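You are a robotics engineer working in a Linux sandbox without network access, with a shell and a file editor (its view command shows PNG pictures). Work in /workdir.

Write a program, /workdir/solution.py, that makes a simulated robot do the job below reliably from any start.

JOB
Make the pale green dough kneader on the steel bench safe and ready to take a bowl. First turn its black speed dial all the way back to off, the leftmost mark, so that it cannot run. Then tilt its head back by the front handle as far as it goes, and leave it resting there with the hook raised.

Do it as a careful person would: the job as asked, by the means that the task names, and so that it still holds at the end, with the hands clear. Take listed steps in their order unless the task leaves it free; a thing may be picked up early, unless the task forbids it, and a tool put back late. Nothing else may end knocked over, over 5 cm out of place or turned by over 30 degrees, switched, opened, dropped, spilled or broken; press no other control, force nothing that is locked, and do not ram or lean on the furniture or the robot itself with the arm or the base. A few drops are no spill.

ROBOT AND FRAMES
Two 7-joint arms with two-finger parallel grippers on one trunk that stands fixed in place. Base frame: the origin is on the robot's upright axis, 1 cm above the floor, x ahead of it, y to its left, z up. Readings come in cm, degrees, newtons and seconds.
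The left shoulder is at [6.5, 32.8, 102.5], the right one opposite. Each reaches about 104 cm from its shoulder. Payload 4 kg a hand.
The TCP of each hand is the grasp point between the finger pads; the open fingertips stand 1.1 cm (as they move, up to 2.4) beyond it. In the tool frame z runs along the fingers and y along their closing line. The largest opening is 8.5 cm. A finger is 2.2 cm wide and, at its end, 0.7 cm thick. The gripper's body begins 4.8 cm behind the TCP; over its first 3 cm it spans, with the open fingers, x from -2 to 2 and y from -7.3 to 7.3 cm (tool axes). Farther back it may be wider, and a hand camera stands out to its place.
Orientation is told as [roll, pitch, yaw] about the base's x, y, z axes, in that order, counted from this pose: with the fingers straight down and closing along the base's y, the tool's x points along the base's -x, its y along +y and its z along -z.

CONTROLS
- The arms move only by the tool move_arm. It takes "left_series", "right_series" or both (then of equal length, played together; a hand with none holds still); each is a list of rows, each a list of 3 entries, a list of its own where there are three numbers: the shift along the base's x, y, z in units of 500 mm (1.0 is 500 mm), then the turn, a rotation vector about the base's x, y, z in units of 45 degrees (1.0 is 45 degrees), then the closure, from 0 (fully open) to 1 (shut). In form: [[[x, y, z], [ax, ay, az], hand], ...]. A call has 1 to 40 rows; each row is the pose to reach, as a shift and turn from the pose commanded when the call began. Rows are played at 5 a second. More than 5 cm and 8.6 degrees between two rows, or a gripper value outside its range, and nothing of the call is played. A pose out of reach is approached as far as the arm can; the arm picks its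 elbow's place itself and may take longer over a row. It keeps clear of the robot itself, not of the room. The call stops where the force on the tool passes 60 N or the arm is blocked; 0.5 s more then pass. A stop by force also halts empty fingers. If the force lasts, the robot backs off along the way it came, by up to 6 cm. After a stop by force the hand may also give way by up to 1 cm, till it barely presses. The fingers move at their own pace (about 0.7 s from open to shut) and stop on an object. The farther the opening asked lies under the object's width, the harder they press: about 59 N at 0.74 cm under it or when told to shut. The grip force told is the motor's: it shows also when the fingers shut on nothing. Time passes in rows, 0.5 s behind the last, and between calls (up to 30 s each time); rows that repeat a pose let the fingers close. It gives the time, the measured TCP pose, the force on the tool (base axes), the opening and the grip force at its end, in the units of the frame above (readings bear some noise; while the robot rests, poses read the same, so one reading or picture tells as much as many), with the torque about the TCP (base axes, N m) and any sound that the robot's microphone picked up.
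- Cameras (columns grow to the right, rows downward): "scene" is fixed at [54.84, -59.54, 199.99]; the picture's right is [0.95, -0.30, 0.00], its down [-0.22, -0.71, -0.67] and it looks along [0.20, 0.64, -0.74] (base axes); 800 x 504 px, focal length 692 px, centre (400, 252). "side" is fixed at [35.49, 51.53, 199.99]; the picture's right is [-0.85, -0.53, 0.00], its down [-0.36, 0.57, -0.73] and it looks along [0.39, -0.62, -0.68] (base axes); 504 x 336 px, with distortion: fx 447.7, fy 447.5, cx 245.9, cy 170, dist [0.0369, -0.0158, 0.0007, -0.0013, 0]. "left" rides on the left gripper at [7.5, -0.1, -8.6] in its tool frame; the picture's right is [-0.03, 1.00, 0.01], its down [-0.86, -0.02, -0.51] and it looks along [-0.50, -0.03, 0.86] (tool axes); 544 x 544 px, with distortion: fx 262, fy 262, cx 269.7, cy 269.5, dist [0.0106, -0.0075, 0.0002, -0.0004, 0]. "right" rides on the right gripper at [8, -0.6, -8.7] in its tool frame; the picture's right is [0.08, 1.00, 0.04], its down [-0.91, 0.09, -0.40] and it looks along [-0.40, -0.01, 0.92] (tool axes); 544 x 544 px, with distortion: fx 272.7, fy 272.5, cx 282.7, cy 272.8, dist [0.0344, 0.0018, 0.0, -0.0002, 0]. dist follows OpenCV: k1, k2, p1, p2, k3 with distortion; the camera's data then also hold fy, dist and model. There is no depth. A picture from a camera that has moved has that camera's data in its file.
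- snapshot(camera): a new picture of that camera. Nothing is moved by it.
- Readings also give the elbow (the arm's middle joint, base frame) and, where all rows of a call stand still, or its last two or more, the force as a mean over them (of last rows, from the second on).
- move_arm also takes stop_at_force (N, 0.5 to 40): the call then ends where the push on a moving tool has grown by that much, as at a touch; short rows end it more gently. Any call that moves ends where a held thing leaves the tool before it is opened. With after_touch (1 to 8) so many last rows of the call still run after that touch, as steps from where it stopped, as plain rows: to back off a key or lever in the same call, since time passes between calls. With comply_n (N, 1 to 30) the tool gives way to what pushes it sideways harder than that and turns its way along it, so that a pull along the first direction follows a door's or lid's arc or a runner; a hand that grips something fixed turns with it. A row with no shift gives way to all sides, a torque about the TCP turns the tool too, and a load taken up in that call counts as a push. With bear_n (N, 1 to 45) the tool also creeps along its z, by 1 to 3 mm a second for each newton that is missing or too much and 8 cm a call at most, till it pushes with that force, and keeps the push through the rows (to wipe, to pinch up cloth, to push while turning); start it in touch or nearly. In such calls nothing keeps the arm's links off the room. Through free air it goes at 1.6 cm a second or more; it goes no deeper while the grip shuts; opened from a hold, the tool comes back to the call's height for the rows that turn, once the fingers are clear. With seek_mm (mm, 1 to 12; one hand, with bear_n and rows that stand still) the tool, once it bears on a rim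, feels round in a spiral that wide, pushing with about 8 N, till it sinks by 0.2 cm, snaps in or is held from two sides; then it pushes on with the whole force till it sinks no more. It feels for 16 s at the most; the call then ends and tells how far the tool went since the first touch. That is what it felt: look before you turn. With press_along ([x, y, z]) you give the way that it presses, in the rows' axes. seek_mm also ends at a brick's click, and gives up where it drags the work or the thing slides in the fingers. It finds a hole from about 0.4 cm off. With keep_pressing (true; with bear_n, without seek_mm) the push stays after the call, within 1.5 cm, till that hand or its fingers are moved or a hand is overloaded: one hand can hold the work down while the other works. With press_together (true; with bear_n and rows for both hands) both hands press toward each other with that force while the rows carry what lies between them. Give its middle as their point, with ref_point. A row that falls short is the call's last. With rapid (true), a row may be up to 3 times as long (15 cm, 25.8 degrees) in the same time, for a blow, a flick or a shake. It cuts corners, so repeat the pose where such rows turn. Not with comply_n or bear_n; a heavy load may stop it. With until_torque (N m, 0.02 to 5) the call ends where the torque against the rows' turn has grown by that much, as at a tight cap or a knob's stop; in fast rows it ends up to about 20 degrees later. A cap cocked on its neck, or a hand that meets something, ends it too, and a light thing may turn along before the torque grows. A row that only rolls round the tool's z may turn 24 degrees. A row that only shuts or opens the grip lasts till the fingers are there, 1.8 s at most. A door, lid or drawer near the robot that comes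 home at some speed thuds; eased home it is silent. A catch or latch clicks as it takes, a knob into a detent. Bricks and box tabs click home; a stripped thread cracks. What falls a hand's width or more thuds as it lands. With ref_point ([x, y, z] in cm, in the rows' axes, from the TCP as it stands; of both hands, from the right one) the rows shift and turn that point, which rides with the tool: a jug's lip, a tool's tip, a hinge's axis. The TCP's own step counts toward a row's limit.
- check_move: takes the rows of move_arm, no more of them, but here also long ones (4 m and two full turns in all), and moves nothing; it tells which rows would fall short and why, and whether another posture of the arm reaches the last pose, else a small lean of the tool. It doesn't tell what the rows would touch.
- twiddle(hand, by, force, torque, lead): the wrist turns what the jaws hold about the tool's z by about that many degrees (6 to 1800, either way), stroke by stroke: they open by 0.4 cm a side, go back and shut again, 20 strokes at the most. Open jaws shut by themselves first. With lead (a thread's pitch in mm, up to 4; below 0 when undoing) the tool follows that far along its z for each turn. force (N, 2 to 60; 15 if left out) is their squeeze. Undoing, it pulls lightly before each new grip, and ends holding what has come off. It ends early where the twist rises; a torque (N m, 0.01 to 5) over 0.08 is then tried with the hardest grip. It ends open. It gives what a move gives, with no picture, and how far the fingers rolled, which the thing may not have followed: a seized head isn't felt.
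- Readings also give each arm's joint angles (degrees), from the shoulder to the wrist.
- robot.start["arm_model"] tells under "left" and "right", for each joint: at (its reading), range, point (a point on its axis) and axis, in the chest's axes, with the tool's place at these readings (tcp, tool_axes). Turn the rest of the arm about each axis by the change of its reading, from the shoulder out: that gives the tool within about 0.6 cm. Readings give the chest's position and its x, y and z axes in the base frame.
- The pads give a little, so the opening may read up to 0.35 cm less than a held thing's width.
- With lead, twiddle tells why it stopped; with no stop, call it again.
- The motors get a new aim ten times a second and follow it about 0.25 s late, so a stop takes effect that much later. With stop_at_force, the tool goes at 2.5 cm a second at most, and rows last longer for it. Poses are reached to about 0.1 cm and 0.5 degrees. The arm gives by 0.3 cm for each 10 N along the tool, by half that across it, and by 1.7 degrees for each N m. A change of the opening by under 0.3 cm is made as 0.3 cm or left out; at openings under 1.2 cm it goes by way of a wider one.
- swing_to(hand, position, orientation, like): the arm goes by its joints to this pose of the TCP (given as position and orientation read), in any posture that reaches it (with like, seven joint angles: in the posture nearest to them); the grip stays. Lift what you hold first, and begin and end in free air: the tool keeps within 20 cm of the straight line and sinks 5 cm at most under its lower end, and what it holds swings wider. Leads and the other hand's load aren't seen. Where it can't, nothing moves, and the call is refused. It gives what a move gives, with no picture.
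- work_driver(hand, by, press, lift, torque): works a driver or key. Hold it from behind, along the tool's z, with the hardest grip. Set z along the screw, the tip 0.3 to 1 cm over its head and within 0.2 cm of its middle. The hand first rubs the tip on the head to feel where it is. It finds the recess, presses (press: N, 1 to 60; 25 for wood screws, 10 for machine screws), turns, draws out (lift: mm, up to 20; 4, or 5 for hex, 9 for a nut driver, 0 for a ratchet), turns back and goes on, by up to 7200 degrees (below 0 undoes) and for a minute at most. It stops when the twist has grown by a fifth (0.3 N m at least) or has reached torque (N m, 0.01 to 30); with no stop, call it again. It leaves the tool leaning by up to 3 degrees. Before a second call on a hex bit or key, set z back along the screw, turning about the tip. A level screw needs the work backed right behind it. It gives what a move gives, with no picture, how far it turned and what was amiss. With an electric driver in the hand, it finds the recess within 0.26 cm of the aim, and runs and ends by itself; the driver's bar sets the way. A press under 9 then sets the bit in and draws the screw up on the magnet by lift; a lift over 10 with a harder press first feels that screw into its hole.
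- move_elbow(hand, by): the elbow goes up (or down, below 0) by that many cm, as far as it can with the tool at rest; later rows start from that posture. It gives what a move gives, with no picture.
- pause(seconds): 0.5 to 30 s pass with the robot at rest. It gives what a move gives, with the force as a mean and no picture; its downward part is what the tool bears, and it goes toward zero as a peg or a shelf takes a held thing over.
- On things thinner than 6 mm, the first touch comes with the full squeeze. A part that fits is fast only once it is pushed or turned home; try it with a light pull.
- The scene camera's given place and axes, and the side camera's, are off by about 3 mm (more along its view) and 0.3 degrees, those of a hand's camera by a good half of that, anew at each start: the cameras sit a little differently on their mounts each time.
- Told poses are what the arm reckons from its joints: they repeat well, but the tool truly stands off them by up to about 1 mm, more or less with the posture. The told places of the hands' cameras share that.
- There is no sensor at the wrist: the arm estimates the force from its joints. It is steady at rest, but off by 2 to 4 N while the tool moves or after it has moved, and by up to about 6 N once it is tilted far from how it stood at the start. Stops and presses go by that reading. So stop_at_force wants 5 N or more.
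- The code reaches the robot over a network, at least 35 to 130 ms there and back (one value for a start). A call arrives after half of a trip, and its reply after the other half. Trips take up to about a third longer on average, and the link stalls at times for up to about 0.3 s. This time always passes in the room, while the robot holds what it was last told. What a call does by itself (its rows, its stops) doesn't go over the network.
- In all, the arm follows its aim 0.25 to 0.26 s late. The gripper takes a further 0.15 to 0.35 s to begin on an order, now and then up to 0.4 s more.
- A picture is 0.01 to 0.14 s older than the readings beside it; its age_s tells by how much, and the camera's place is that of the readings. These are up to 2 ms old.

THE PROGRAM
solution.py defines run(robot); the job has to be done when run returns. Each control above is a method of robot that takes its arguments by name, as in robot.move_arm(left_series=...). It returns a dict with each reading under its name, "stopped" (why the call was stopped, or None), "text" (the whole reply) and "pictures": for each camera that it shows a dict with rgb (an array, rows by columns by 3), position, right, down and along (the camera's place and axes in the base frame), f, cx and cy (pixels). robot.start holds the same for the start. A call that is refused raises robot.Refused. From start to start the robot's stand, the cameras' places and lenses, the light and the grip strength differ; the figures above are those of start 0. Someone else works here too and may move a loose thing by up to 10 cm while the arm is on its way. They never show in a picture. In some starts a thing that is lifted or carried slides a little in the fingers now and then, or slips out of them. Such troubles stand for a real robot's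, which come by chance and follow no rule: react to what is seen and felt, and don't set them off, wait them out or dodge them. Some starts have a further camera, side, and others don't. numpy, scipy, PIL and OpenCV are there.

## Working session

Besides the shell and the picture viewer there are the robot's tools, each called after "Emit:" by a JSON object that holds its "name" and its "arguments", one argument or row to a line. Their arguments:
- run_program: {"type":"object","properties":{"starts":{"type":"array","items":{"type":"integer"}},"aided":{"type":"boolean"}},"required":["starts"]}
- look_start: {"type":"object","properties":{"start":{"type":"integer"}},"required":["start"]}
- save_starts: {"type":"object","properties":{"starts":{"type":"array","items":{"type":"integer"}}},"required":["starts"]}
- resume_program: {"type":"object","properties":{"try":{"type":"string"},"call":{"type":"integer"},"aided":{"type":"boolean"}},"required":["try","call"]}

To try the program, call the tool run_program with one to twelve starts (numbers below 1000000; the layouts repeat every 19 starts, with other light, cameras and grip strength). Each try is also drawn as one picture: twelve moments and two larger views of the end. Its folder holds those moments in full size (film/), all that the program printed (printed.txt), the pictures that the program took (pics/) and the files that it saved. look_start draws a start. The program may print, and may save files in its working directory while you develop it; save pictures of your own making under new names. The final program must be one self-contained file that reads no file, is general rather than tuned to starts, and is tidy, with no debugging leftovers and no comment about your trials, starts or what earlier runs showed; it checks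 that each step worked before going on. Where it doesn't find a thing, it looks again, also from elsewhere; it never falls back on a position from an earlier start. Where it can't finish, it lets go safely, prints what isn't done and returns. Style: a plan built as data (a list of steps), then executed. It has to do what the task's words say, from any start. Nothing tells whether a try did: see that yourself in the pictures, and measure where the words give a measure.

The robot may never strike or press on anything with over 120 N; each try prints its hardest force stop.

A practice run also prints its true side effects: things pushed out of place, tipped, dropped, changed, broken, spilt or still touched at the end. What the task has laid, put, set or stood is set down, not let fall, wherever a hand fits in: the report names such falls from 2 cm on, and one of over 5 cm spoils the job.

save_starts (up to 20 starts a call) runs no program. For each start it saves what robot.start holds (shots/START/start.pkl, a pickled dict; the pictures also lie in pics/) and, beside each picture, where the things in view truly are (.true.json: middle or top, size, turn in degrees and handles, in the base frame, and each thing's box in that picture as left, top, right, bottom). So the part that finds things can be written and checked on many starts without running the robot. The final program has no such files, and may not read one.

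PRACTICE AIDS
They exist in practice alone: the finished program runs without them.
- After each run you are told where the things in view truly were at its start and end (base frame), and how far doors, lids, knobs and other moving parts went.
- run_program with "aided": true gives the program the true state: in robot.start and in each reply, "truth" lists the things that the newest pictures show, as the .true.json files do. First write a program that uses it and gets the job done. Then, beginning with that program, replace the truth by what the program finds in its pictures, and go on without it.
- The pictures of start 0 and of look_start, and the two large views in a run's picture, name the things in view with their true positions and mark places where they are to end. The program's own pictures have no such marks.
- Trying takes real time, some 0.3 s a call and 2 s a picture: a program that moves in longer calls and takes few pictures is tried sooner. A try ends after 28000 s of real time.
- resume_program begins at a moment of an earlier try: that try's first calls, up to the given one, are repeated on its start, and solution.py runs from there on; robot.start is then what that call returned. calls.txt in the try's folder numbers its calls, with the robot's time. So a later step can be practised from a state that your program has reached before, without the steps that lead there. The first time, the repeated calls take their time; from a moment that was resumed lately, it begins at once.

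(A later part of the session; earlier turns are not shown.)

```bash
cd /workdir && cat solution.py && ls dev runs
```

```text
"""Turn the dough kneader's speed dial to OFF, then tilt its head back to the stop.

The kneader is found by fitting a model of its shape to the pictures. The right hand
turns the dial. The hinge can be stiffer than one outstretched arm is strong, so both
hands lift the handle wherever both can reach, in postures planned for leverage.

Lengths are in cm, angles in degrees, forces in N and torques in N m.
A pose is a pair: the TCP's position and a matrix whose columns are the tool's axes.
"""
from itertools import product
from typing import Callable, NamedTuple

import cv2
import numpy as np
from scipy.ndimage import map_coordinates
from scipy.optimize import least_squares
from scipy.spatial import ConvexHull
from scipy.spatial.transform import Rotation


class StepFailed(Exception):
    """A step's own check shows that it did not work."""


# ---------------------------------------------------------------- geometry

def unit(vectors):
    return vectors / np.maximum(np.linalg.norm(vectors, axis=-1, keepdims=True), 1e-9)


def turn(axes, angles):
    return Rotation.from_euler(axes, angles, degrees=True).as_matrix()


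def turn_between(start, end):
    """The rotation vector that takes one set of axes to another."""
    return Rotation.from_matrix(end @ start.T).as_rotvec(degrees=True)


def blend(start, end, share):
    """The pose that lies this share of the way from one pose to another."""
    swing = Rotation.from_rotvec(share * turn_between(start[1], end[1]), degrees=True)
    return start[0] + share * (end[0] - start[0]), swing.as_matrix() @ start[1]


def backed(pose, distance):
    """The pose drawn back along the fingers."""
    return pose[0] - distance * pose[1][..., 2], pose[1]


def facing(yaw, dip=0.0, roll=0.0):
    """Tool axes with the fingers ahead and the camera on top, then yawed, dipped and rolled."""
    return turn("ZYX", [yaw, dip, roll]) @ np.array([[0, 0, 1], [0, -1, 0], [1, 0, 0]])


def search(score, mean, spread, rounds=16, size=300):
    """Cross-entropy search for the best row; score rates an array of rows at once."""
    rng = np.random.default_rng(0)
    best = mean = np.array(mean, float)
    cov = np.diag(np.square(spread, dtype=float))
    for _ in range(rounds):
        rows = np.vstack([best, rng.multivariate_normal(mean, cov, size)])
        elite = rows[np.argsort(-score(rows))[:size // 8]]
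        cov = 0.3 * cov + 0.7 * (elite - mean).T @ (elite - mean) / len(elite)
        best, mean = elite[0], elite.mean(0)
    return best


# ---------------------------------------------------------------- the kneader's shape
# Its frame: the origin in the middle of the head's hinge, x to the back, y left, z up.

HANDLE = np.array([-34.5, 0.0, 4.5])        # middle of the handle's bar, head down
HANDLE_THICKNESS = 1.2
HEAD_TRAVEL = 55.0
DIAL = np.array([-8.3, -20.0, -8.5])        # where the dial's axis leaves the control box
DIAL_DOT = np.array([-2.9, 0.0, 1.35])      # the white pointer, from there
DIAL_THICKNESS = 1.0                        # of the rib that is gripped
DIAL_OFF = -60.0                            # the pointer's angle, clockwise from upright


class Kneader(NamedTuple):
    """Where the kneader stands, and how its head and dial are turned."""
    x: float
    y: float
    z: float
    yaw: float = 0.0
    tilt: float = 0.0
    dial: float = 0.0
    scale: float = 1.0

    def frame(self, part):
        axes = self.scale * turn("z", self.yaw)
        origin = np.array(self[:3])
        if part == "head":
            return origin, axes @ turn("y", self.tilt)
        if part == "dial":
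            return origin + axes @ DIAL, axes @ turn("x", self.dial)
        return origin, axes

    def place(self, points, part="body"):
        """Points of a part, in the base frame."""
        origin, axes = self.frame(part)
        return origin + np.asarray(points, float) @ axes.T

    def local(self, points, part="body"):
        """Points of the base frame, in a part's frame."""
        origin, axes = self.frame(part)
        return (points - origin) @ axes / self.scale ** 2

    def tilt_at(self, point):
        """The head's tilt when its handle is at this point."""
        x, _, z = self.local(point)
        return np.degrees(np.arctan2(z, -x) - np.arctan2(HANDLE[2], -HANDLE[0]))


class Solid:
    """A convex piece of the kneader, with the part it belongs to and its colour."""

    def __init__(self, part, colour, corners):
        self.part, self.colour, self.corners = part, colour, np.array(corners, float)
        hull = ConvexHull(self.corners)
        self.planes = hull.equations
        self.edges = [(i, j, *self.corners[np.delete(hull.simplices[i], k)])
                      for i, others in enumerate(hull.neighbors)
                      for k, j in enumerate(others) if i < j]

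    def outline(self, eye, spacing):
        """Rows of (point, direction) on the outline seen from eye, spacing radians apart."""
        front = self.planes @ np.append(eye, 1) > 0
        rows = []
        for i, j, a, b in self.edges:
            if front[i] != front[j]:
                count = round(np.linalg.norm(unit(a - eye) - unit(b - eye)) / spacing)
                rows += [(a + (b - a) * (k + 0.5) / count, unit(b - a)) for k in range(count)]
        return np.reshape(rows, (-1, 2, 3))

    def crossed(self, eye, points, margin):
        """Which lines of sight through the points pass within margin of this solid."""
        gap = self.planes @ np.append(eye, 1) - margin
        rate = (points - eye) @ self.planes[:, :3].T + 1e-12
        enter = np.where(rate < 0, -gap / rate, 0).max(1)
        leave = np.where(rate > 0, -gap / rate, np.inf).min(1)
        return enter < leave


def block(low, high, chamfer=0.0):
    middle, half = np.add(high, low) / 2, np.subtract(high, low) / 2
    return np.unique([middle + np.array(signs) * (half - chamfer * (1 - face))
                      for signs in product((-1, 1), repeat=3) for face in np.eye(3)], axis=0)


def disc(front, radius):
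    return [(x, radius * np.cos(a), radius * np.sin(a))
            for x in (front, 0) for a in np.radians(np.arange(0, 360, 15))]


HOUSING = [
    Solid("body", "green", block((-38, -15.2, -21.5), (5, 15.2, -19), 1.0)),      # foot
    Solid("body", "green", block((-8, -15, -19), (5, 15, -2), 1.8)),      # column
    Solid("body", "green", block((-8.3, -25.5, -21.5), (4, -14.5, -1.5), 1.0)),      # control box
    Solid("head", "green", block((-31, -7, 0), (0, 7, 9), 2.8)),
]
CONTROLS = [
    Solid("body", "dark", block((-8.5, -23.4, -17.0), (-8.3, -16.6, -14.0))),      # display
    Solid("dial", "dark", disc(-0.8, 2.0)),
    Solid("dial", "dark", block((-2.8, -0.5, -1.9), (-0.8, 0.5, 1.9))),      # rib
]


# ---------------------------------------------------------------- seeing

EDGE_CONTRAST = {"green": 2.5, "dark": 15.0}    # least fall across an outline, in grey levels


class View:
    """A picture with its camera's data, as maps of how green and how dark it is."""

    def __init__(self, name, picture, hand_pose=None):
        self.name, self.picture, self.hand_pose = name, picture, hand_pose
        self.eye = np.array(picture["position"], float)
        self.axes = np.array([picture[key] for key in ("right", "down", "along")], float)
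        self.mount = np.zeros(6)    # shift and turn of the camera against its told place
        self.mount_spread = np.repeat([0.3, 0.3] if hand_pose is None else [0.17, 0.17], 3)
        rgb = cv2.GaussianBlur(np.asarray(picture["rgb"], np.float32), (0, 0), 0.8)
        grey = rgb.mean(2)
        lit = rgb[grey >= np.percentile(grey, 35)] + 1
        rgb = rgb * np.median(lit[:, 1:2] / lit, axis=0)
        green = rgb @ np.float32([-0.6, 1.0, -0.4])
        share = cv2.GaussianBlur(green / (grey + 15), (0, 0), 1.5)
        painted = cv2.GaussianBlur(np.clip((share - 0.025) / 0.05, 0, 1), (0, 0), 1.5)
        self.maps = {"green": green, "dark": -grey, "painted": painted}

    def project(self, points, mount=None):
        mount = self.mount if mount is None else mount
        rays = (points - self.eye) @ self.axes.T - mount[:3]
        rays = rays - np.cross(np.radians(mount[3:]), rays)
        depth = np.maximum(rays[..., 2], 1e-3)
        x, y = rays[..., 0] / depth, rays[..., 1] / depth
        lens = self.picture
        k1, k2, p1, p2, k3 = lens.get("dist", np.zeros(5))
        r2 = np.minimum(x * x + y * y, 3.0)
        gain = 1 + r2 * (k1 + r2 * (k2 + r2 * k3))
        u = x * gain + 2 * p1 * x * y + p2 * (r2 + 2 * x * x)
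        v = y * gain + 2 * p2 * x * y + p1 * (r2 + 2 * y * y)
        return np.stack([lens["cx"] + lens["f"] * u, lens["cy"] + lens.get("fy", lens["f"]) * v], -1)

    def sample(self, name, pixels):
        return map_coordinates(self.maps[name], [pixels[..., 1] - 0.5, pixels[..., 0] - 0.5],
                               order=1, mode="nearest")

    def shows(self, points):
        """Which points lie in the picture and, for a hand's camera, clear of its fingers."""
        pixels = self.project(points)
        size = np.array(self.maps["dark"].shape[::-1])
        inside = np.all((pixels > 6) & (pixels < size - 6), -1) & ((points - self.eye) @ self.axes[2] > 2)
        if self.hand_pose is None:
            return inside
        position, axes = self.hand_pose
        fingertips = position + axes @ [1.3, 0.0, 1.6]
        return inside & ((points - self.eye) @ np.cross(axes[:, 1], fingertips - self.eye) > 0)


class Edges(NamedTuple):
    """Points on a solid's outline, and where a view shows the edge at each."""
    view: View
    solid: Solid
    points: np.ndarray
    normals: np.ndarray
    pixels: np.ndarray
    sought: int

    def misses(self, kneader, mount=None):
        drawn = self.view.project(kneader.place(self.points, self.solid.part), mount)
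        return np.sum((drawn - self.pixels) * self.normals, 1)


def find_edges(view, kneader, solid, reach):
    """Seek the edge of a solid's colour within reach pixels of its expected outline."""
    rows = solid.outline(kneader.local(view.eye, solid.part), 6 / view.picture["f"])
    places = kneader.place(rows[:, 0], solid.part)
    free = view.shows(places)
    for other in HOUSING + CONTROLS:
        if other is not solid and (other.colour == solid.colour or other.part == "head"):
            free &= ~other.crossed(kneader.local(view.eye, other.part), kneader.local(places, other.part),
                                   0.7 if solid.colour == "green" else 0.05)
    points, directions = rows[free, 0], rows[free, 1]
    pixels = view.project(places[free])
    along = unit(view.project(kneader.place(points + 0.05 * directions, solid.part)) - pixels)
    inward = view.project(kneader.place(0.99 * points + 0.01 * solid.corners.mean(0), solid.part)) - pixels
    normals = along[:, ::-1] * [1, -1]
    normals *= -np.sign(np.sum(normals * inward, 1))[:, None]

    offsets = np.arange(-reach - 1.5, reach + 1.6, 0.5)
    across = pixels[:, None] + offsets[:, None] * normals[:, None]
    profile = np.mean([view.sample(solid.colour, across + side * along[:, None]) for side in range(-2, 3)], 0)
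    fall = profile[:, :-4] - profile[:, 4:]
    peak = fall[:, 1:-1].argmax(1) + 1
    before, at, after = (fall[np.arange(len(peak)), peak + k] for k in (-1, 0, 1))
    found = (at > EDGE_CONTRAST[solid.colour]) & (at > before) & (at > after)
    shift = offsets[peak + 2] + 0.25 * (after - before) / np.maximum(2 * at - before - after, 1e-6)
    seen = pixels + shift[:, None] * normals
    return Edges(view, solid, points[found], normals[found], seen[found], len(points))


def fit(views, kneader, solids, free, reaches=(6, 4, 3), calibrate=True):
    """Adjust the free fields, and the cameras' mounts, till the outlines meet the edges seen.

    Gives the kneader and the share of the outline that was then found in place.
    """
    cameras = {view.name: view for view in views} if calibrate else {}

    def unpack(values):
        errors = values[len(free):].reshape(-1, 6)
        mounts = {name: error * view.mount_spread for (name, view), error in zip(cameras.items(), errors)}
        return kneader._replace(**dict(zip(free, values))), mounts

    def residuals(values, edges, softness):
        guess, mounts = unpack(values)
        misses = np.concatenate([e.misses(guess, mounts.get(e.view.name)) for e in edges])
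        softened = np.sign(misses) * np.sqrt(np.log1p((misses / softness) ** 2))
        return np.concatenate([0.5 * softened, values[len(free):], [(guess.scale - 1) / 0.02]])

    values = np.concatenate([[getattr(kneader, key) for key in free]]
                            + [view.mount / view.mount_spread for view in cameras.values()])
    for reach in reaches:
        edges = [find_edges(view, kneader, solid, reach) for view in views for solid in solids]
        sought = sum(e.sought for e in edges)
        edges = [e for e in edges if len(e.points)]
        if sum(len(e.points) for e in edges) < 15:
            return kneader, 0.0
        values = least_squares(residuals, values, x_scale="jac", max_nfev=8, args=(edges, reach / 4)).x
        kneader, mounts = unpack(values)
        for view in views:
            view.mount = mounts.get(view.name, view.mount)
    return kneader, sum(np.sum(np.abs(e.misses(kneader)) < 1.5) for e in edges) / sought


def greenness(views, points):
    """For each set of points, how much of it the views show in the kneader's paint."""
    return np.mean([np.where(view.shows(points), view.sample("painted", view.project(points)), 0.4)
                    for view in views], axis=(0, -1))


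def body_points(kneader):
    return np.vstack([kneader.place(share * solid.corners + (1 - share) * solid.corners.mean(0), solid.part)
                      for solid in HOUSING for share in (0.95, 0.6)])


def locate(views):
    """A rough place for the kneader, from a search of the whole space before the robot."""
    grid = np.array(list(product(range(84, 136, 4), range(-48, 49, 4), range(94, 126, 5))), float)
    start = grid[greenness(views, grid[:, None] + body_points(Kneader(0, 0, 0))[::3]).argmax()]

    def score(rows):
        return greenness(views, np.array([body_points(Kneader(*row)) for row in rows])) \
            - 0.02 * np.abs(rows[:, 4] - np.clip(rows[:, 4], 0, HEAD_TRAVEL))

    return Kneader(*search(score, [*start, 0, 10], [4, 4, 4, 12, 20], rounds=12, size=160))


def read_tilt(views, kneader):
    """The kneader with its head's tilt as the views show it."""
    guesses = [kneader._replace(tilt=tilt) for tilt in np.arange(0, HEAD_TRAVEL + 6)]
    rough = guesses[greenness(views, np.array([body_points(guess) for guess in guesses])).argmax()]
    kneader, matched = fit(views, rough, HOUSING[-1:], ["tilt"], (12, 6, 3), calibrate=False)
    if matched < 0.3:
        raise StepFailed("the head's outline is not clear in the pictures")
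    return kneader


def read_dial(views, kneader):
    """The kneader with its dial's angle as close views show it: a white dot on a dark rib."""
    guesses = [kneader._replace(dial=angle) for angle in np.arange(-120.0, 240.0, 2)]
    marks = [DIAL_DOT * [1, 1, share] for share in (1, 0.4, 0, -0.5, -1)]
    points = np.array([guess.place(marks, "dial") for guess in guesses])
    dark = np.mean([view.sample("dark", view.project(points)) for view in views], 0)
    contrast = dark[:, 1:].min(1) - dark[:, 0]
    kneader, matched = fit(views, guesses[contrast.argmax()], CONTROLS[1:], ["dial"], calibrate=False)
    if contrast.max() < 25 or matched < 0.4:
        raise StepFailed("the dial's pointer is not clear in the pictures")
    return kneader
dev:
a.png
b.png
base.py
base2.py
base3.py
base4.py
calib.py
kin.py
m0.png
m1.png
mont.py
plan.py
plan2.py
plan3.py
t1.py
t2.py
t3.py
t4.py
t5.py
t6.py
vis.py

runs:
002_start0
003_start3
004_start3
005_start16
005_start3
006_start0
006_start10
006_start13
006_start18
006_start2
006_start22
006_start29
006_start3
006_start4
006_start41
006_start48
006_start8
007_start3
```

```bash
cd /workdir/dev && for f in kin.py plan.py plan3.py base4.py calib.py mont.py; do echo "=== $f"; cat $f; done
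```

```text
=== kin.py
import numpy as np, pickle, json
from scipy.spatial.transform import Rotation as Rot
from scipy.optimize import least_squares
def load(s): return pickle.load(open(f'/workdir/shots/{s}/start.pkl','rb'))
def truth(s):
    t=json.load(open(f'/workdir/shots/{s}/pics/000_scene.true.json'))['things']
    return {x['name']:x for x in t}
def frame(s):
    t=truth(s);h=t['kneader head'];d=t['kneader speed dial']
    P=np.array([h['pivot'],h['handles'][0],h['centre'],d['pivot'],d['centre'],d['handles'][0]])
    Q=np.array([[0,0,0],[-34.5,0,4.5],[-15.7,0,4.2],[-8,-20,-8.5],[-9.3,-20,-8.5],[-10.3,-20,-8.5]])
    r=least_squares(lambda p:(Rot.from_euler('z',p[3]).apply(Q)+p[:3]-P).ravel(),[108,0,108,0])
    return r.x,np.abs(r.fun).max()
if __name__=='__main__':
    for s in range(19):
        p,e=frame(s)
        top=Rot.from_euler('z',p[3]).apply(Rot.from_euler('y',55,degrees=True).apply([-34.5,0,4.5]))+p[:3]
        print(s,p[:3].round(1),np.degrees(p[3]).round(1),round(e,2),top.round(1),[np.linalg.norm(top-[6.5,y,102.5]).round(1) for y in (32.8,-32.8)])
def fk(m,chest,q):
    R=np.eye(3);t=np.zeros(3);pts=[]
    for p,a,d in zip(np.array(m['point']),np.array(m['axis']),np.radians(np.array(q)-m['at'])):
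        pts.append(R@p+t+chest)
        r=Rot.from_rotvec(a/np.linalg.norm(a)*d).as_matrix()
        t=t+R@(p-r@p);R=R@r
    return R@m['tcp']+t+chest,R@np.array(m['tool_axes']).T,np.array(pts)
def tool(yaw,down,roll):
    # z ahead, x up at zero; roll about z (clockwise seen from behind)
    B=np.array([[0,0,1],[0,-1,0],[1,0,0]],float).T
    return Rot.from_euler('ZYX',[yaw,down,roll],degrees=True).as_matrix()@B
def ik(m,chest,p,R,q0,w=0.002):
    lo,hi=np.array(m['range']).T
    def f(q):
        a,b,_=fk(m,chest,q)
        return np.r_[a-p,30*Rot.from_matrix(b@R.T).as_rotvec(),w*(q-q0)]
    r=least_squares(f,np.clip(q0,lo+1,hi-1),bounds=(lo,hi))
    return r.x,np.linalg.norm(r.fun[:6])
def jac(m,chest,q,off=0):
    R=np.eye(3);t=np.zeros(3);pts=[];axs=[]
    for p,a,d in zip(np.array(m['point']),np.array(m['axis']),np.radians(np.array(q)-m['at'])):
        pts.append(R@p+t+chest);axs.append(R@a)
        r=Rot.from_rotvec(a/np.linalg.norm(a)*d).as_matrix()
        t=t+R@(p-r@p);R=R@r
    Rt=R@np.array(m['tool_axes']).T
    tcp=R@m['tcp']+t+chest;pts=np.array(pts);axs=np.array(axs)
    J=np.cross(axs,tcp+off*Rt[:,2]-pts)/100
    nx=np.vstack([pts[1:],tcp])
    com=[pts[0]*.5+pts[1]*.5,pts[1]*.52+pts[2]*.48,pts[2]*.44+pts[3]*.56,pts[3]*.64+pts[4]*.36,pts[4]*.4+pts[5]*.6,pts[5]+4.5*Rt[:,2],pts[5]+14*Rt[:,2],pts[5]+22.5*Rt[:,2]]
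    ms=[1.38,1.16,1.16,.93,.68,.68,.5,1.45]
    g=np.array([sum(axs[j]@np.cross((com[k]-pts[j])/100,[0,0,9.81*ms[k]]) for k in range(j,8)) for j in range(7)])
    return J,g
def fullj(m,chest,q):
    R=np.eye(3);t=np.zeros(3);pts=[];axs=[]
    rs=Rot.from_rotvec(np.array(m['axis'])*np.radians(np.array(q)-m['at'])[:,None]).as_matrix()
    for p,a,r in zip(np.array(m['point']),np.array(m['axis']),rs):
        pts.append(R@p+t+chest);axs.append(R@a)
        t=t+R@(p-r@p);R=R@r
    tcp=R@m['tcp']+t+chest;pts=np.array(pts);axs=np.array(axs)
    return tcp,R@np.array(m['tool_axes']).T,np.c_[np.cross(axs,tcp-pts)/100,axs].T
def follow(m,c,q,p,R,n=20,w=np.ones(7)):
    q=np.array(q,float);p0,R0,_=fullj(m,c,q);wv=Rot.from_matrix(R@R0.T).as_rotvec()
    for k in list(range(1,n+1))+[n,n]:
        a,b,J=fullj(m,c,q)
        e=np.r_[(p0+(p-p0)*k/n-a)/100,Rot.from_matrix(Rot.from_rotvec(wv*k/n).as_matrix()@R0@b.T).as_rotvec()]
        J=J*w
        q=q+np.degrees(w*(J.T@np.linalg.solve(J@J.T+1e-6*np.eye(6),e)))
    return q
=== plan.py
from vis import *
import time,sys
LIM=np.array([39,39,39,39,9,9,9.])
MASS=np.array([0,1.16,1.16,.93,.68,.68,2.05]);SHARE=np.array([.5,.48,.56,.36,.6,.27,.25])
class Chain:
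    def __init__(s,m,chest):
        s.at=np.array(m['at']);s.pt=np.array(m['point'])+chest;s.ax=np.array(m['axis']);s.ax/=np.linalg.norm(s.ax,axis=1)[:,None]
        s.tcp=np.array(m['tcp'])+chest;s.R=np.array(m['tool_axes']).T;s.rng=np.array(m['range'])
    def fk(s,q):
        n=len(q);R=np.tile(np.eye(3),(n,1,1));P=[np.tile(s.pt[0],(n,1))];A=[]
        for j,link in enumerate(np.diff(np.vstack([s.pt,s.tcp]),axis=0)):
            A.append(R@s.ax[j]);R=R@Rot.from_rotvec(np.outer(np.radians(q[:,j]-s.at[j]),s.ax[j])).as_matrix();P.append(P[-1]+R@link)
        return np.stack(P,1),np.stack(A,1),R@s.R
    def step(s,q,p,R,n=2,cap=25):
        for _ in range(n):
            P,A,T=s.fk(q);J=np.concatenate([np.cross(A,P[:,7:]-P[:,:7])/100,A],2)
            e=np.c_[(p-P[:,7])/100,np.cross(T,R,axis=1).sum(2)/2]
            dq=np.degrees(J@np.linalg.solve(J.transpose(0,2,1)@J+1e-5*np.eye(6),e[...,None]))[...,0]
            q=q+dq/np.maximum(1,np.abs(dq).max(1,keepdims=True)/cap)
        return q,np.linalg.norm(e,axis=1)*100
    def cap(s,q,at,d):
        P,A,T=s.fk(q);com=P[:,:7]+SHARE[:,None]*np.diff(P,axis=1)
        mom=np.cumsum((MASS[:,None]*com)[:,::-1],1)[:,::-1]-np.cumsum(MASS[::-1])[::-1,None]*P[:,:7]
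        g=(A*np.cross(mom,[0,0,.0981])).sum(2);a=(A*np.cross(at-P[:,:7],d)).sum(2)/100
        return (LIM-np.sign(a)*g)/np.maximum(np.abs(a),.02),P
def H(p,t,y=0): return W(p,Rot.from_euler('y',t,degrees=True).apply([-34.5,y,4.5]))
def grips(p,yaw,down,side):
    a=np.radians(yaw)+p[3];d=np.radians(down);z=np.c_[np.cos(a)*np.cos(d),np.sin(a)*np.cos(d),-np.sin(d)]
    y=np.cross([-np.sin(p[3]),np.cos(p[3]),0],z)*side;y/=np.linalg.norm(y,axis=1)[:,None]
    return np.stack([np.cross(y,z),y,z],2)
if __name__=='__main__':
  for st,h in ((3,'left'),(10,'right'),(18,'left'),(16,'left')):
    s=load(st);ch=Chain(s['arm_model'][h],np.array(s['chest position']));p=frame(st)[0];sg=1 if h=='left' else -1
    rng=np.random.default_rng(0);n=6000
    for t in (0,10,20,30,40,55):
        yaw=rng.uniform(-45,45,n);down=rng.uniform(max(-45,t-70),30,n);R=grips(p,yaw,down,1)
        q3=rng.uniform(-120,120,n);q=np.c_[sg*22+q3*.6,30+abs(q3)*.5,q3,0*q3+80,rng.uniform(-90,90,n),rng.uniform(-40,40,n),-90-q3]
        at=H(p,t,sg*1.2);q,e=ch.step(q,at-1.2*R[:,:,2],R,25)
        d=H(p,t+.1)-H(p,t);k,P=ch.cap(q,at,d/np.linalg.norm(d));sc=np.where((e<.05)&(P[:,3,2]>100),k.min(1),0)
        for nm,mask in (('in',sg*q[:,2]>0),('out',sg*q[:,2]<0)):
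            i=np.argmax(sc*mask);print(st,h,t,nm,sc[i].round(1),k[i].argmin()+1,'yaw',yaw[i].round(),'down',down[i].round(),q[i,:6].round(),P[i,3].round())
=== plan3.py
from plan import *
KN=[0,18,36,56]
def plan(ch,p,sg,n=250,it=14,verbose=False):
    rng=np.random.default_rng(0)
    mean=np.array([0,-20, 42,6,40,2,36,-4,30,-10.]);sd=np.array([12,25]+[8,5]*4,float);cov=np.diag(sd**2)
    TH=np.arange(0,57,4.);Wt=np.array([np.interp(TH,KN,e) for e in np.eye(4)]).T
    best=None
    for k in range(it):
        X=rng.multivariate_normal(mean,cov,n)
        if best is not None:X[0]=best[1]
        q=np.array([-35,60,-82,95,0,-20,-30.])+np.outer(X[:,0],[-.3,1,-.8,0,0,0,1])+np.outer(X[:,1],[0,0,0,0,1,0,-1])
        caps=[];pen=0;qs=[]
        for t,w in zip(TH,Wt):
            yaw=X[:,2::2]@w;down=X[:,3::2]@w;R=grips(p,-sg*yaw,down,-sg);at=H(p,t,sg*1.9)
            q1,e=ch.step(q,at-1.3*R[:,:,2],R,8 if t==0 else 3)
            d=H(p,t+.1)-H(p,t);c,P=ch.cap(q1,at,d/np.linalg.norm(d));caps.append(c.min(1)*(1+t/150))
            pen=pen+20*np.maximum(e-.1,0)+np.maximum(t-down-68,0)+np.maximum(abs(yaw-37)-8,0)+np.maximum(18-q1[:,3],0)+np.maximum(np.abs(q1)-ch.rng[:,1]+15,0).sum(1)
            if t:pen=pen+np.maximum(np.abs(q1-q).max(1)-16,0)
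            q=q1;qs.append(q)
        caps=np.minimum(np.array(caps),60)
        sc=(np.maximum(caps,1)**-12.).mean(0)**(-1/12)-pen-.03*np.abs(np.diff(X[:,2::2])).sum(1)-.03*np.abs(np.diff(X[:,3::2])).sum(1)
        o=np.argsort(-sc);best=(sc[o[0]],X[o[0]].copy(),np.array(qs)[:,o[0]],caps[:,o[0]],pen[o[0]])
        E=X[o[:n//8]];cov=.3*cov+.7*((E-mean).T@(E-mean))/len(E);mean=E.mean(0)
    return best
if __name__=='__main__':
  for st in range(19):
   for h in ('left','right'):
    s=load(st);ch=Chain(s['arm_model'][h],np.array(s['chest position']));p=frame(st)[0];sg=1 if h=='left' else -1
    if st not in (0,1,3,4,5,6,8,9,10,11,15,16,17):continue
    t=time.time();b=plan(ch,p,sg);print(st,h,round(time.time()-t,1),b[0].round(1),b[4].round(1),b[1][2:].round(),b[2][0].round(),b[2][-1].round(),b[3][::4].round())
=== base4.py
import numpy as np, pickle
from scipy.spatial.transform import Rotation as Rot
DOWN=np.diag([-1.,1,-1])
def tool(yaw,down,roll):
    B=np.array([[0,0,1],[0,-1,0],[1,0,0]],float).T
    return Rot.from_euler('ZYX',[yaw,down,roll],degrees=True).as_matrix()@B
def rpy(R): return Rot.from_matrix(R@DOWN).as_euler('xyz',degrees=True).tolist()
class A:
    def __init__(s,robot):
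        s.r=robot;s.last=robot.start;s.grip={'left':0.,'right':0.};s.n=0
    def pose(s,h):
        return np.array(s.last[h+'_position'],float),Rot.from_euler('xyz',s.last[h+'_orientation'],degrees=True).as_matrix()@DOWN
    def note(s,r,h,tag=''):
        s.last=r
        p,R=s.pose(h);e=Rot.from_matrix(R@tool(0,0,0).T).as_euler('ZYX',degrees=True).round(1).tolist()
        log(tag,r.get('clock'),r.get('stopped') or '',p.round(1).tolist(),e,*[f'{k[0]}={r.get(h+"_"+k)}' for k in ('force','wrist_torque','grip_width','finger_force')],[int(x) for x in r[h+'_joint angles']] if tag in('go','swing','top') else '',{k:v for k,v in r.items() if k=='heard'} or '')
        return r
    def rows(s,h,poses,grip=None):
        p0,R0=s.pose(h)
        if grip is not None: s.grip[h]=grip
        return [[((p-p0)/50).tolist(),(Rot.from_matrix(R@R0.T).as_rotvec(degrees=True)/45).tolist(),s.grip[h]] for p,R in poses]
    def go(s,h,p,R,grip=None,step=3.,turn=7.,tag='go',**kw):
        p=np.array(p,float);p0,R0=s.pose(h);w=Rot.from_matrix(R@R0.T).as_rotvec()
        n=int(max(1,np.ceil(np.linalg.norm(p-p0)/step),np.ceil(np.degrees(np.linalg.norm(w))/turn)));n=min(n,40)
        ps=[(p0+(p-p0)*k/n,Rot.from_rotvec(w*k/n).as_matrix()@R0) for k in range(1,n+1)]
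        return s.note(s.r.move_arm(**{h+'_series':s.rows(h,ps,grip)},**kw),h,tag)
    def rel(s,h,d,w,n,grip=None,tag='rel',**kw):
        if grip is not None: s.grip[h]=grip
        return s.note(s.r.move_arm(**{h+'_series':[[(np.array(d)*k/n/50).tolist(),(np.array(w)*k/n/45).tolist(),s.grip[h]] for k in range(1,n+1)]},**kw),h,tag)
    def swing(s,h,p,R,like):
        return s.note(s.r.swing_to(hand=h,position=list(map(float,p)),orientation=rpy(R),like=like),h,'swing')
    def snap(s,c,name):
        r=s.r.snapshot(camera=c);pickle.dump(r['pictures'][c],open(f'{name}.pkl','wb'));return r
def kframe(truth):
    t={x['name']:x for x in (truth['things'] if isinstance(truth,dict) else truth)}
    h=t['kneader head'];d=t['kneader speed dial']
    v=np.array(d['pivot'])-h['pivot'];yaw=np.degrees(np.arctan2(v[1],v[0])-np.arctan2(-20,-8))
    return np.array(h['pivot']),yaw
from scipy.optimize import least_squares
def fk(m,chest,q):
    R=np.eye(3);t=np.zeros(3);pts=[]
    for p,a,d in zip(np.array(m['point']),np.array(m['axis']),np.radians(np.array(q)-m['at'])):
        pts.append(R@p+t+chest)
        r=Rot.from_rotvec(a/np.linalg.norm(a)*d).as_matrix()
        t=t+R@(p-r@p);R=R@r
    return R@m['tcp']+t+chest,R@np.array(m['tool_axes']).T,np.array(pts)
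def tool(yaw,down,roll):
    # z ahead, x up at zero; roll about z (clockwise seen from behind)
    B=np.array([[0,0,1],[0,-1,0],[1,0,0]],float).T
    return Rot.from_euler('ZYX',[yaw,down,roll],degrees=True).as_matrix()@B
def ik(m,chest,p,R,q0,w=0.002):
    lo,hi=np.array(m['range']).T
    def f(q):
        a,b,_=fk(m,chest,q)
        return np.r_[a-p,30*Rot.from_matrix(b@R.T).as_rotvec(),w*(q-q0)]
    r=least_squares(f,np.clip(q0,lo+1,hi-1),bounds=(lo,hi))
    return r.x,np.linalg.norm(r.fun[:6])
def jac(m,chest,q,off=0):
    R=np.eye(3);t=np.zeros(3);pts=[];axs=[]
    for p,a,d in zip(np.array(m['point']),np.array(m['axis']),np.radians(np.array(q)-m['at'])):
        pts.append(R@p+t+chest);axs.append(R@a)
        r=Rot.from_rotvec(a/np.linalg.norm(a)*d).as_matrix()
        t=t+R@(p-r@p);R=R@r
    Rt=R@np.array(m['tool_axes']).T
    tcp=R@m['tcp']+t+chest;pts=np.array(pts);axs=np.array(axs)
    J=np.cross(axs,tcp+off*Rt[:,2]-pts)/100
    nx=np.vstack([pts[1:],tcp])
    com=[pts[0]*.5+pts[1]*.5,pts[1]*.52+pts[2]*.48,pts[2]*.44+pts[3]*.56,pts[3]*.64+pts[4]*.36,pts[4]*.4+pts[5]*.6,pts[5]+4.5*Rt[:,2],pts[5]+14*Rt[:,2],pts[5]+22.5*Rt[:,2]]
    ms=[1.38,1.16,1.16,.93,.68,.68,.5,1.45]
    g=np.array([sum(axs[j]@np.cross((com[k]-pts[j])/100,[0,0,9.81*ms[k]]) for k in range(j,8)) for j in range(7)])
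    return J,g

LIM=np.array([39,39,39,39,8.5,8.5,8.5])
def dial(a,W,K,yaw):
    a.swing("left",W(-50,22,12),tool(-25,15,0),[5,15,0,125,0,-30,0]);a.snap("left","l0")
    Z=np.zeros(3)
    a.swing('right',W(-46,-23,11),tool(20,15,0),[5,15,0,125,0,-30,0]);a.snap('right','r0')
    a.go('right',W(-30,-20,-5),tool(yaw,5,0))
    for k,r in enumerate((-60,60)):
        a.go('right',W(-17,-20,-8.5),tool(yaw,0,r));a.snap('right',f'd{k}')
    a.go('right',W(-15,-20,-8.5),tool(yaw,0,60),grip=.68)
    a.go('right',W(-11.9,-20,-8.5),tool(yaw,0,60),step=.5,stop_at_force=8)
    a.rel('right',Z,Z,5,grip=.92,tag='grip')
    a.rel('right',Z,-110*K[:,0],14)
    a.rel('right',Z,-20*K[:,0],20,until_torque=.6)
    a.rel('right',Z,Z,5,grip=.68,tag='open')
    a.rel('right',-5*K[:,0],Z,4)
    a.go('right',W(-17,-20,-8.5),tool(yaw,0,0),grip=0);a.snap('right','d6')
    a.go('right',W(-30,-20,-5),tool(yaw,5,0))
    a.go('right',[55,-36,120],tool(0,10,0))
def W(p,Q): return np.asarray(Q,float)@Rot.from_euler('z',p[3]).as_matrix().T+p[:3]
LIM=np.array([39,39,39,39,9,9,9.])
MASS=np.array([0,1.16,1.16,.93,.68,.68,2.05]);SHARE=np.array([.5,.48,.56,.36,.6,.27,.25])
class Chain:
    def __init__(s,m,chest):
        s.at=np.array(m['at']);s.pt=np.array(m['point'])+chest;s.ax=np.array(m['axis']);s.ax/=np.linalg.norm(s.ax,axis=1)[:,None]
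        s.tcp=np.array(m['tcp'])+chest;s.R=np.array(m['tool_axes']).T;s.rng=np.array(m['range'])
    def fk(s,q):
        n=len(q);R=np.tile(np.eye(3),(n,1,1));P=[np.tile(s.pt[0],(n,1))];A=[]
        for j,link in enumerate(np.diff(np.vstack([s.pt,s.tcp]),axis=0)):
            A.append(R@s.ax[j]);R=R@Rot.from_rotvec(np.outer(np.radians(q[:,j]-s.at[j]),s.ax[j])).as_matrix();P.append(P[-1]+R@link)
        return np.stack(P,1),np.stack(A,1),R@s.R
    def step(s,q,p,R,n=2,cap=25):
        for _ in range(n):
            P,A,T=s.fk(q);J=np.concatenate([np.cross(A,P[:,7:]-P[:,:7])/100,A],2)
            e=np.c_[(p-P[:,7])/100,np.cross(T,R,axis=1).sum(2)/2]
            dq=np.degrees(J@np.linalg.solve(J.transpose(0,2,1)@J+1e-5*np.eye(6),e[...,None]))[...,0]
            q=q+dq/np.maximum(1,np.abs(dq).max(1,keepdims=True)/cap)
        return q,np.linalg.norm(e,axis=1)*100
    def cap(s,q,at,d):
        P,A,T=s.fk(q);com=P[:,:7]+SHARE[:,None]*np.diff(P,axis=1)
        mom=np.cumsum((MASS[:,None]*com)[:,::-1],1)[:,::-1]-np.cumsum(MASS[::-1])[::-1,None]*P[:,:7]
        g=(A*np.cross(mom,[0,0,.0981])).sum(2);a=(A*np.cross(at-P[:,:7],d)).sum(2)/100
        return (LIM-np.sign(a)*g)/np.maximum(np.abs(a),.02),P
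def H(p,t,y=0): return W(p,Rot.from_euler('y',t,degrees=True).apply([-34.5,y,4.5]))
def grips(p,yaw,down,side):
    a=np.radians(yaw)+p[3];d=np.radians(down);z=np.c_[np.cos(a)*np.cos(d),np.sin(a)*np.cos(d),-np.sin(d)]
    y=np.cross([-np.sin(p[3]),np.cos(p[3]),0],z)*side;y/=np.linalg.norm(y,axis=1)[:,None]
    return np.stack([np.cross(y,z),y,z],2)
KN=[0,18,36,56]
def plan(ch,p,sg,n=250,it=14,verbose=False):
    rng=np.random.default_rng(0)
    mean=np.array([0,20, 0,3,0,0,0,-4,10,-10.]);sd=np.array([12,25]+[8,5]*4,float);cov=np.diag(sd**2)
    TH=np.arange(0,57,4.);Wt=np.array([np.interp(TH,KN,e) for e in np.eye(4)]).T
    best=None
    for k in range(it):
        X=rng.multivariate_normal(mean,cov,n)
        if best is not None:X[0]=best[1]
        q=np.array([77,62,86,95,0,-20,30.])+np.outer(X[:,0],[.3,1,.8,0,0,0,-1])+np.outer(X[:,1],[0,0,0,0,1,0,-1])
        caps=[];pen=0;qs=[]
        for t,w in zip(TH,Wt):
            yaw=X[:,2::2]@w;down=X[:,3::2]@w;R=grips(p,-sg*yaw,down,1*sg);at=H(p,t,sg*1.2)
            q1,e=ch.step(q,at-1.3*R[:,:,2],R,8 if t==0 else 3)
            d=H(p,t+.1)-H(p,t);c,P=ch.cap(q1,at,d/np.linalg.norm(d));caps.append(c.min(1)*(1+t/150))
            pen=pen+20*np.maximum(e-.1,0)+np.maximum(t-down-68,0)+np.maximum(abs(yaw)-28,0)+np.maximum(22-q1[:,3],0)+np.maximum(13-P[:,3,0],0)+np.maximum(np.abs(q1)-ch.rng[:,1]+15,0).sum(1)
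            if t:pen=pen+np.maximum(np.abs(q1-q).max(1)-16,0)
            q=q1;qs.append(q)
        caps=np.minimum(np.array(caps),60)
        sc=(np.maximum(caps,1)**-12.).mean(0)**(-1/12)-pen-.03*np.abs(np.diff(X[:,2::2])).sum(1)-.03*np.abs(np.diff(X[:,3::2])).sum(1)-.02*np.abs(X[:,2])
        o=np.argsort(-sc);best=(sc[o[0]],X[o[0]].copy(),np.array(qs)[:,o[0]],caps[:,o[0]],pen[o[0]])
        E=X[o[:n//8]];cov=.3*cov+.7*((E-mean).T@(E-mean))/len(E);mean=E.mean(0)
    return best

def log(*a):
    with open('log.txt','a') as f:print(*a,file=f)
KN=[0,18,36,56]
def plan(ch,p,sg,n=250,it=14,verbose=False):
    rng=np.random.default_rng(0)
    mean=np.array([0,-20, 42,6,40,2,36,-4,30,-10.]);sd=np.array([12,25]+[8,5]*4,float);cov=np.diag(sd**2)
    TH=np.arange(0,57,4.);Wt=np.array([np.interp(TH,KN,e) for e in np.eye(4)]).T
    best=None
    for k in range(it):
        X=rng.multivariate_normal(mean,cov,n)
        if best is not None:X[0]=best[1]
        q=np.array([-35,60,-82,95,0,-20,-30.])+np.outer(X[:,0],[-.3,1,-.8,0,0,0,1])+np.outer(X[:,1],[0,0,0,0,1,0,-1])
        caps=[];pen=0;qs=[]
        for t,w in zip(TH,Wt):
            yaw=X[:,2::2]@w;down=X[:,3::2]@w;R=grips(p,-sg*yaw,down,-sg);at=H(p,t,sg*1.9)
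            q1,e=ch.step(q,at-1.3*R[:,:,2],R,8 if t==0 else 3)
            d=H(p,t+.1)-H(p,t);c,P=ch.cap(q1,at,d/np.linalg.norm(d));caps.append(c.min(1)*(1+t/150))
            pen=pen+20*np.maximum(e-.1,0)+np.maximum(t-down-68,0)+np.maximum(abs(yaw-34)-6,0)+np.maximum(18-q1[:,3],0)+np.maximum(np.abs(q1)-ch.rng[:,1]+15,0).sum(1)
            if t:pen=pen+np.maximum(np.abs(q1-q).max(1)-16,0)
            q=q1;qs.append(q)
        caps=np.minimum(np.array(caps),33)
        sc=(np.maximum(caps,1)**-12.).mean(0)**(-1/12)-pen-.03*np.abs(np.diff(X[:,2::2])).sum(1)-.03*np.abs(np.diff(X[:,3::2])).sum(1)
        o=np.argsort(-sc);best=(sc[o[0]],X[o[0]].copy(),np.array(qs)[:,o[0]],caps[:,o[0]],pen[o[0]])
        E=X[o[:n//8]];cov=.3*cov+.7*((E-mean).T@(E-mean))/len(E);mean=E.mean(0)
    return best
=== calib.py
import sys,glob,os;sys.path.insert(0,'/workdir')
import solution as S
from solution import *
from kin import frame,load
import pickle
np.set_printoptions(precision=2,suppress=True,linewidth=200)
def true(s):
    p=frame(s%19)[0];return Kneader(*p[:3],np.degrees(p[3]))
def handview(name,pic,run):
    import json
    j=json.load(open(f'{run}/pics/000_{name}.json'))
    A0=np.array([j[k] for k in('right','down','along')]).T;A=np.array([pic[k] for k in('right','down','along')]).T
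    M=A@A0.T;p0=np.array([37.35,33.54 if name=='left' else -33.54,112.92])
    return View(name,pic,(np.array(pic['position'])+M@(p0-j['position']),M@np.diag([-1.,1,-1])))
def rp(run,n):
    import json
    j=json.load(open(f'{run}/pics/{n}.json'));j['rgb']=cv2.imread(f'{run}/pics/{n}.png')[...,::-1];return j
def runviews(s):
    run=f'/workdir/runs/006_start{s}';L=lambda n:pickle.load(open(f'{run}/{n}.pkl','rb'))
    fixed=[View(n,rp(run,'000_'+n)) for n in('scene','side') if os.path.exists(f'{run}/pics/000_{n}.png')]
    return fixed,[handview('left',L('l0'),run),handview('right',L('r0'),run)],[handview('right',L(n),run) for n in('d0','d1')],[handview('right',L('d6'),run)]
ST=[3,10,22,29,41,48,8,4,2,18,0,13]
P=[[-38,-15.2,-21.5,5,15.2,-19,1.],[-8,-15,-19,5,15,-2,1.8],[-8.3,-25.5,-21.5,4,-14.5,-1.5,1.],[-31,-7,0,0,7,9,2.8],[-8.5,-23.4,-17.0,-8.3,-16.6,-14.0],[-.8,2.,0],[-2.8,-.5,-1.9,-.8,.5,1.9]]
def mk(p):
    if len(p)==3: return np.array([(x, p[1]*np.cos(a), p[1]*np.sin(a)) for x in (p[0], p[2]) for a in np.radians(np.arange(0, 360, 15))])
    return block(p[:3],p[3:6],p[6] if len(p)>6 else 0)
if __name__=='__main__':
    data=[]
    for s in ST:
        a,b,c,d=runviews(s);data.append((true(s)._replace(dial=60),a+b+c,d))
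    for s in range(19):
        if s not in ST:
            st=load(s)['pictures'];data.append((true(s)._replace(dial=60),[View(n,st[n]) for n in('scene','side')],[]))
    SOL=HOUSING+CONTROLS
    for reach in (8,5,4,3,3,3,3):
        obs=[[] for _ in SOL];ms=[]
        for k,vs,extra in data:
            _,m=fit(vs,k,SOL,[],(reach,));ms.append(m)
            for v in extra:v.mount=vs[-1].mount
            for v in vs+extra:
                kk=k._replace(dial=-60) if v in extra else k
                for i,so in enumerate(SOL):
                    e=find_edges(v,kk,so,reach)
                    if not len(e.points):continue
                    m0=e.misses(kk);G=np.stack([(e._replace(points=e.points+.01*d).misses(kk)-m0)/.01 for d in np.eye(3)],1)
                    obs[i].append(np.c_[G,(G*e.points).sum(1)-m0])
        for i,so in enumerate(SOL):
            O=np.vstack(obs[i]);p0=np.array(P[i],float)
            r=least_squares(lambda p:np.r_[(O[:,:3]@mk(p).T).max(1)-O[:,3],(p-p0)*3],p0,loss='soft_l1',f_scale=.4)
            P[i]=r.x
            if i==4:P[i][3]=max(P[i][3],P[i][0]+.05)
            so.__init__(so.part,so.colour,mk(P[i]))
            last=(len(O),np.median(np.abs(r.fun)).round(2));obs[i]=last
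    for p,o in zip(P,obs):print(p,o)
    print(np.round(ms,2))
    for n in('scene','side','left','right'):
        M=np.array([[v for v in vs if v.name==n][0].mount for _,vs,_ in data if any(v.name==n for v in vs)]);print(n,M.mean(0),M.std(0))
=== mont.py
import cv2,numpy as np,sys
def mont(ims,cols,out,scale=1.0):
    ims=[cv2.resize(i,None,fx=scale,fy=scale,interpolation=cv2.INTER_AREA if scale<1 else cv2.INTER_CUBIC) for i in ims]
    h=max(i.shape[0] for i in ims);w=max(i.shape[1] for i in ims)
    rows=(len(ims)+cols-1)//cols
    M=np.zeros((rows*h,cols*w,3),np.uint8)
    for k,i in enumerate(ims):
        M[k//cols*h:k//cols*h+i.shape[0],k%cols*w:k%cols*w+i.shape[1]]=i
    cv2.imwrite(out,M)
if __name__=='__main__':
    for n,r in enumerate([range(0,9),range(9,18)]):
        ims=[]
        for s in r:
            i=cv2.imread(f'shots/{s}/pics/000_scene.png');cv2.putText(i,str(s),(10,40),0,1.2,(0,255,255),2);ims.append(i)
        mont(ims,3,f'dev/m{n}.png',0.75)
```

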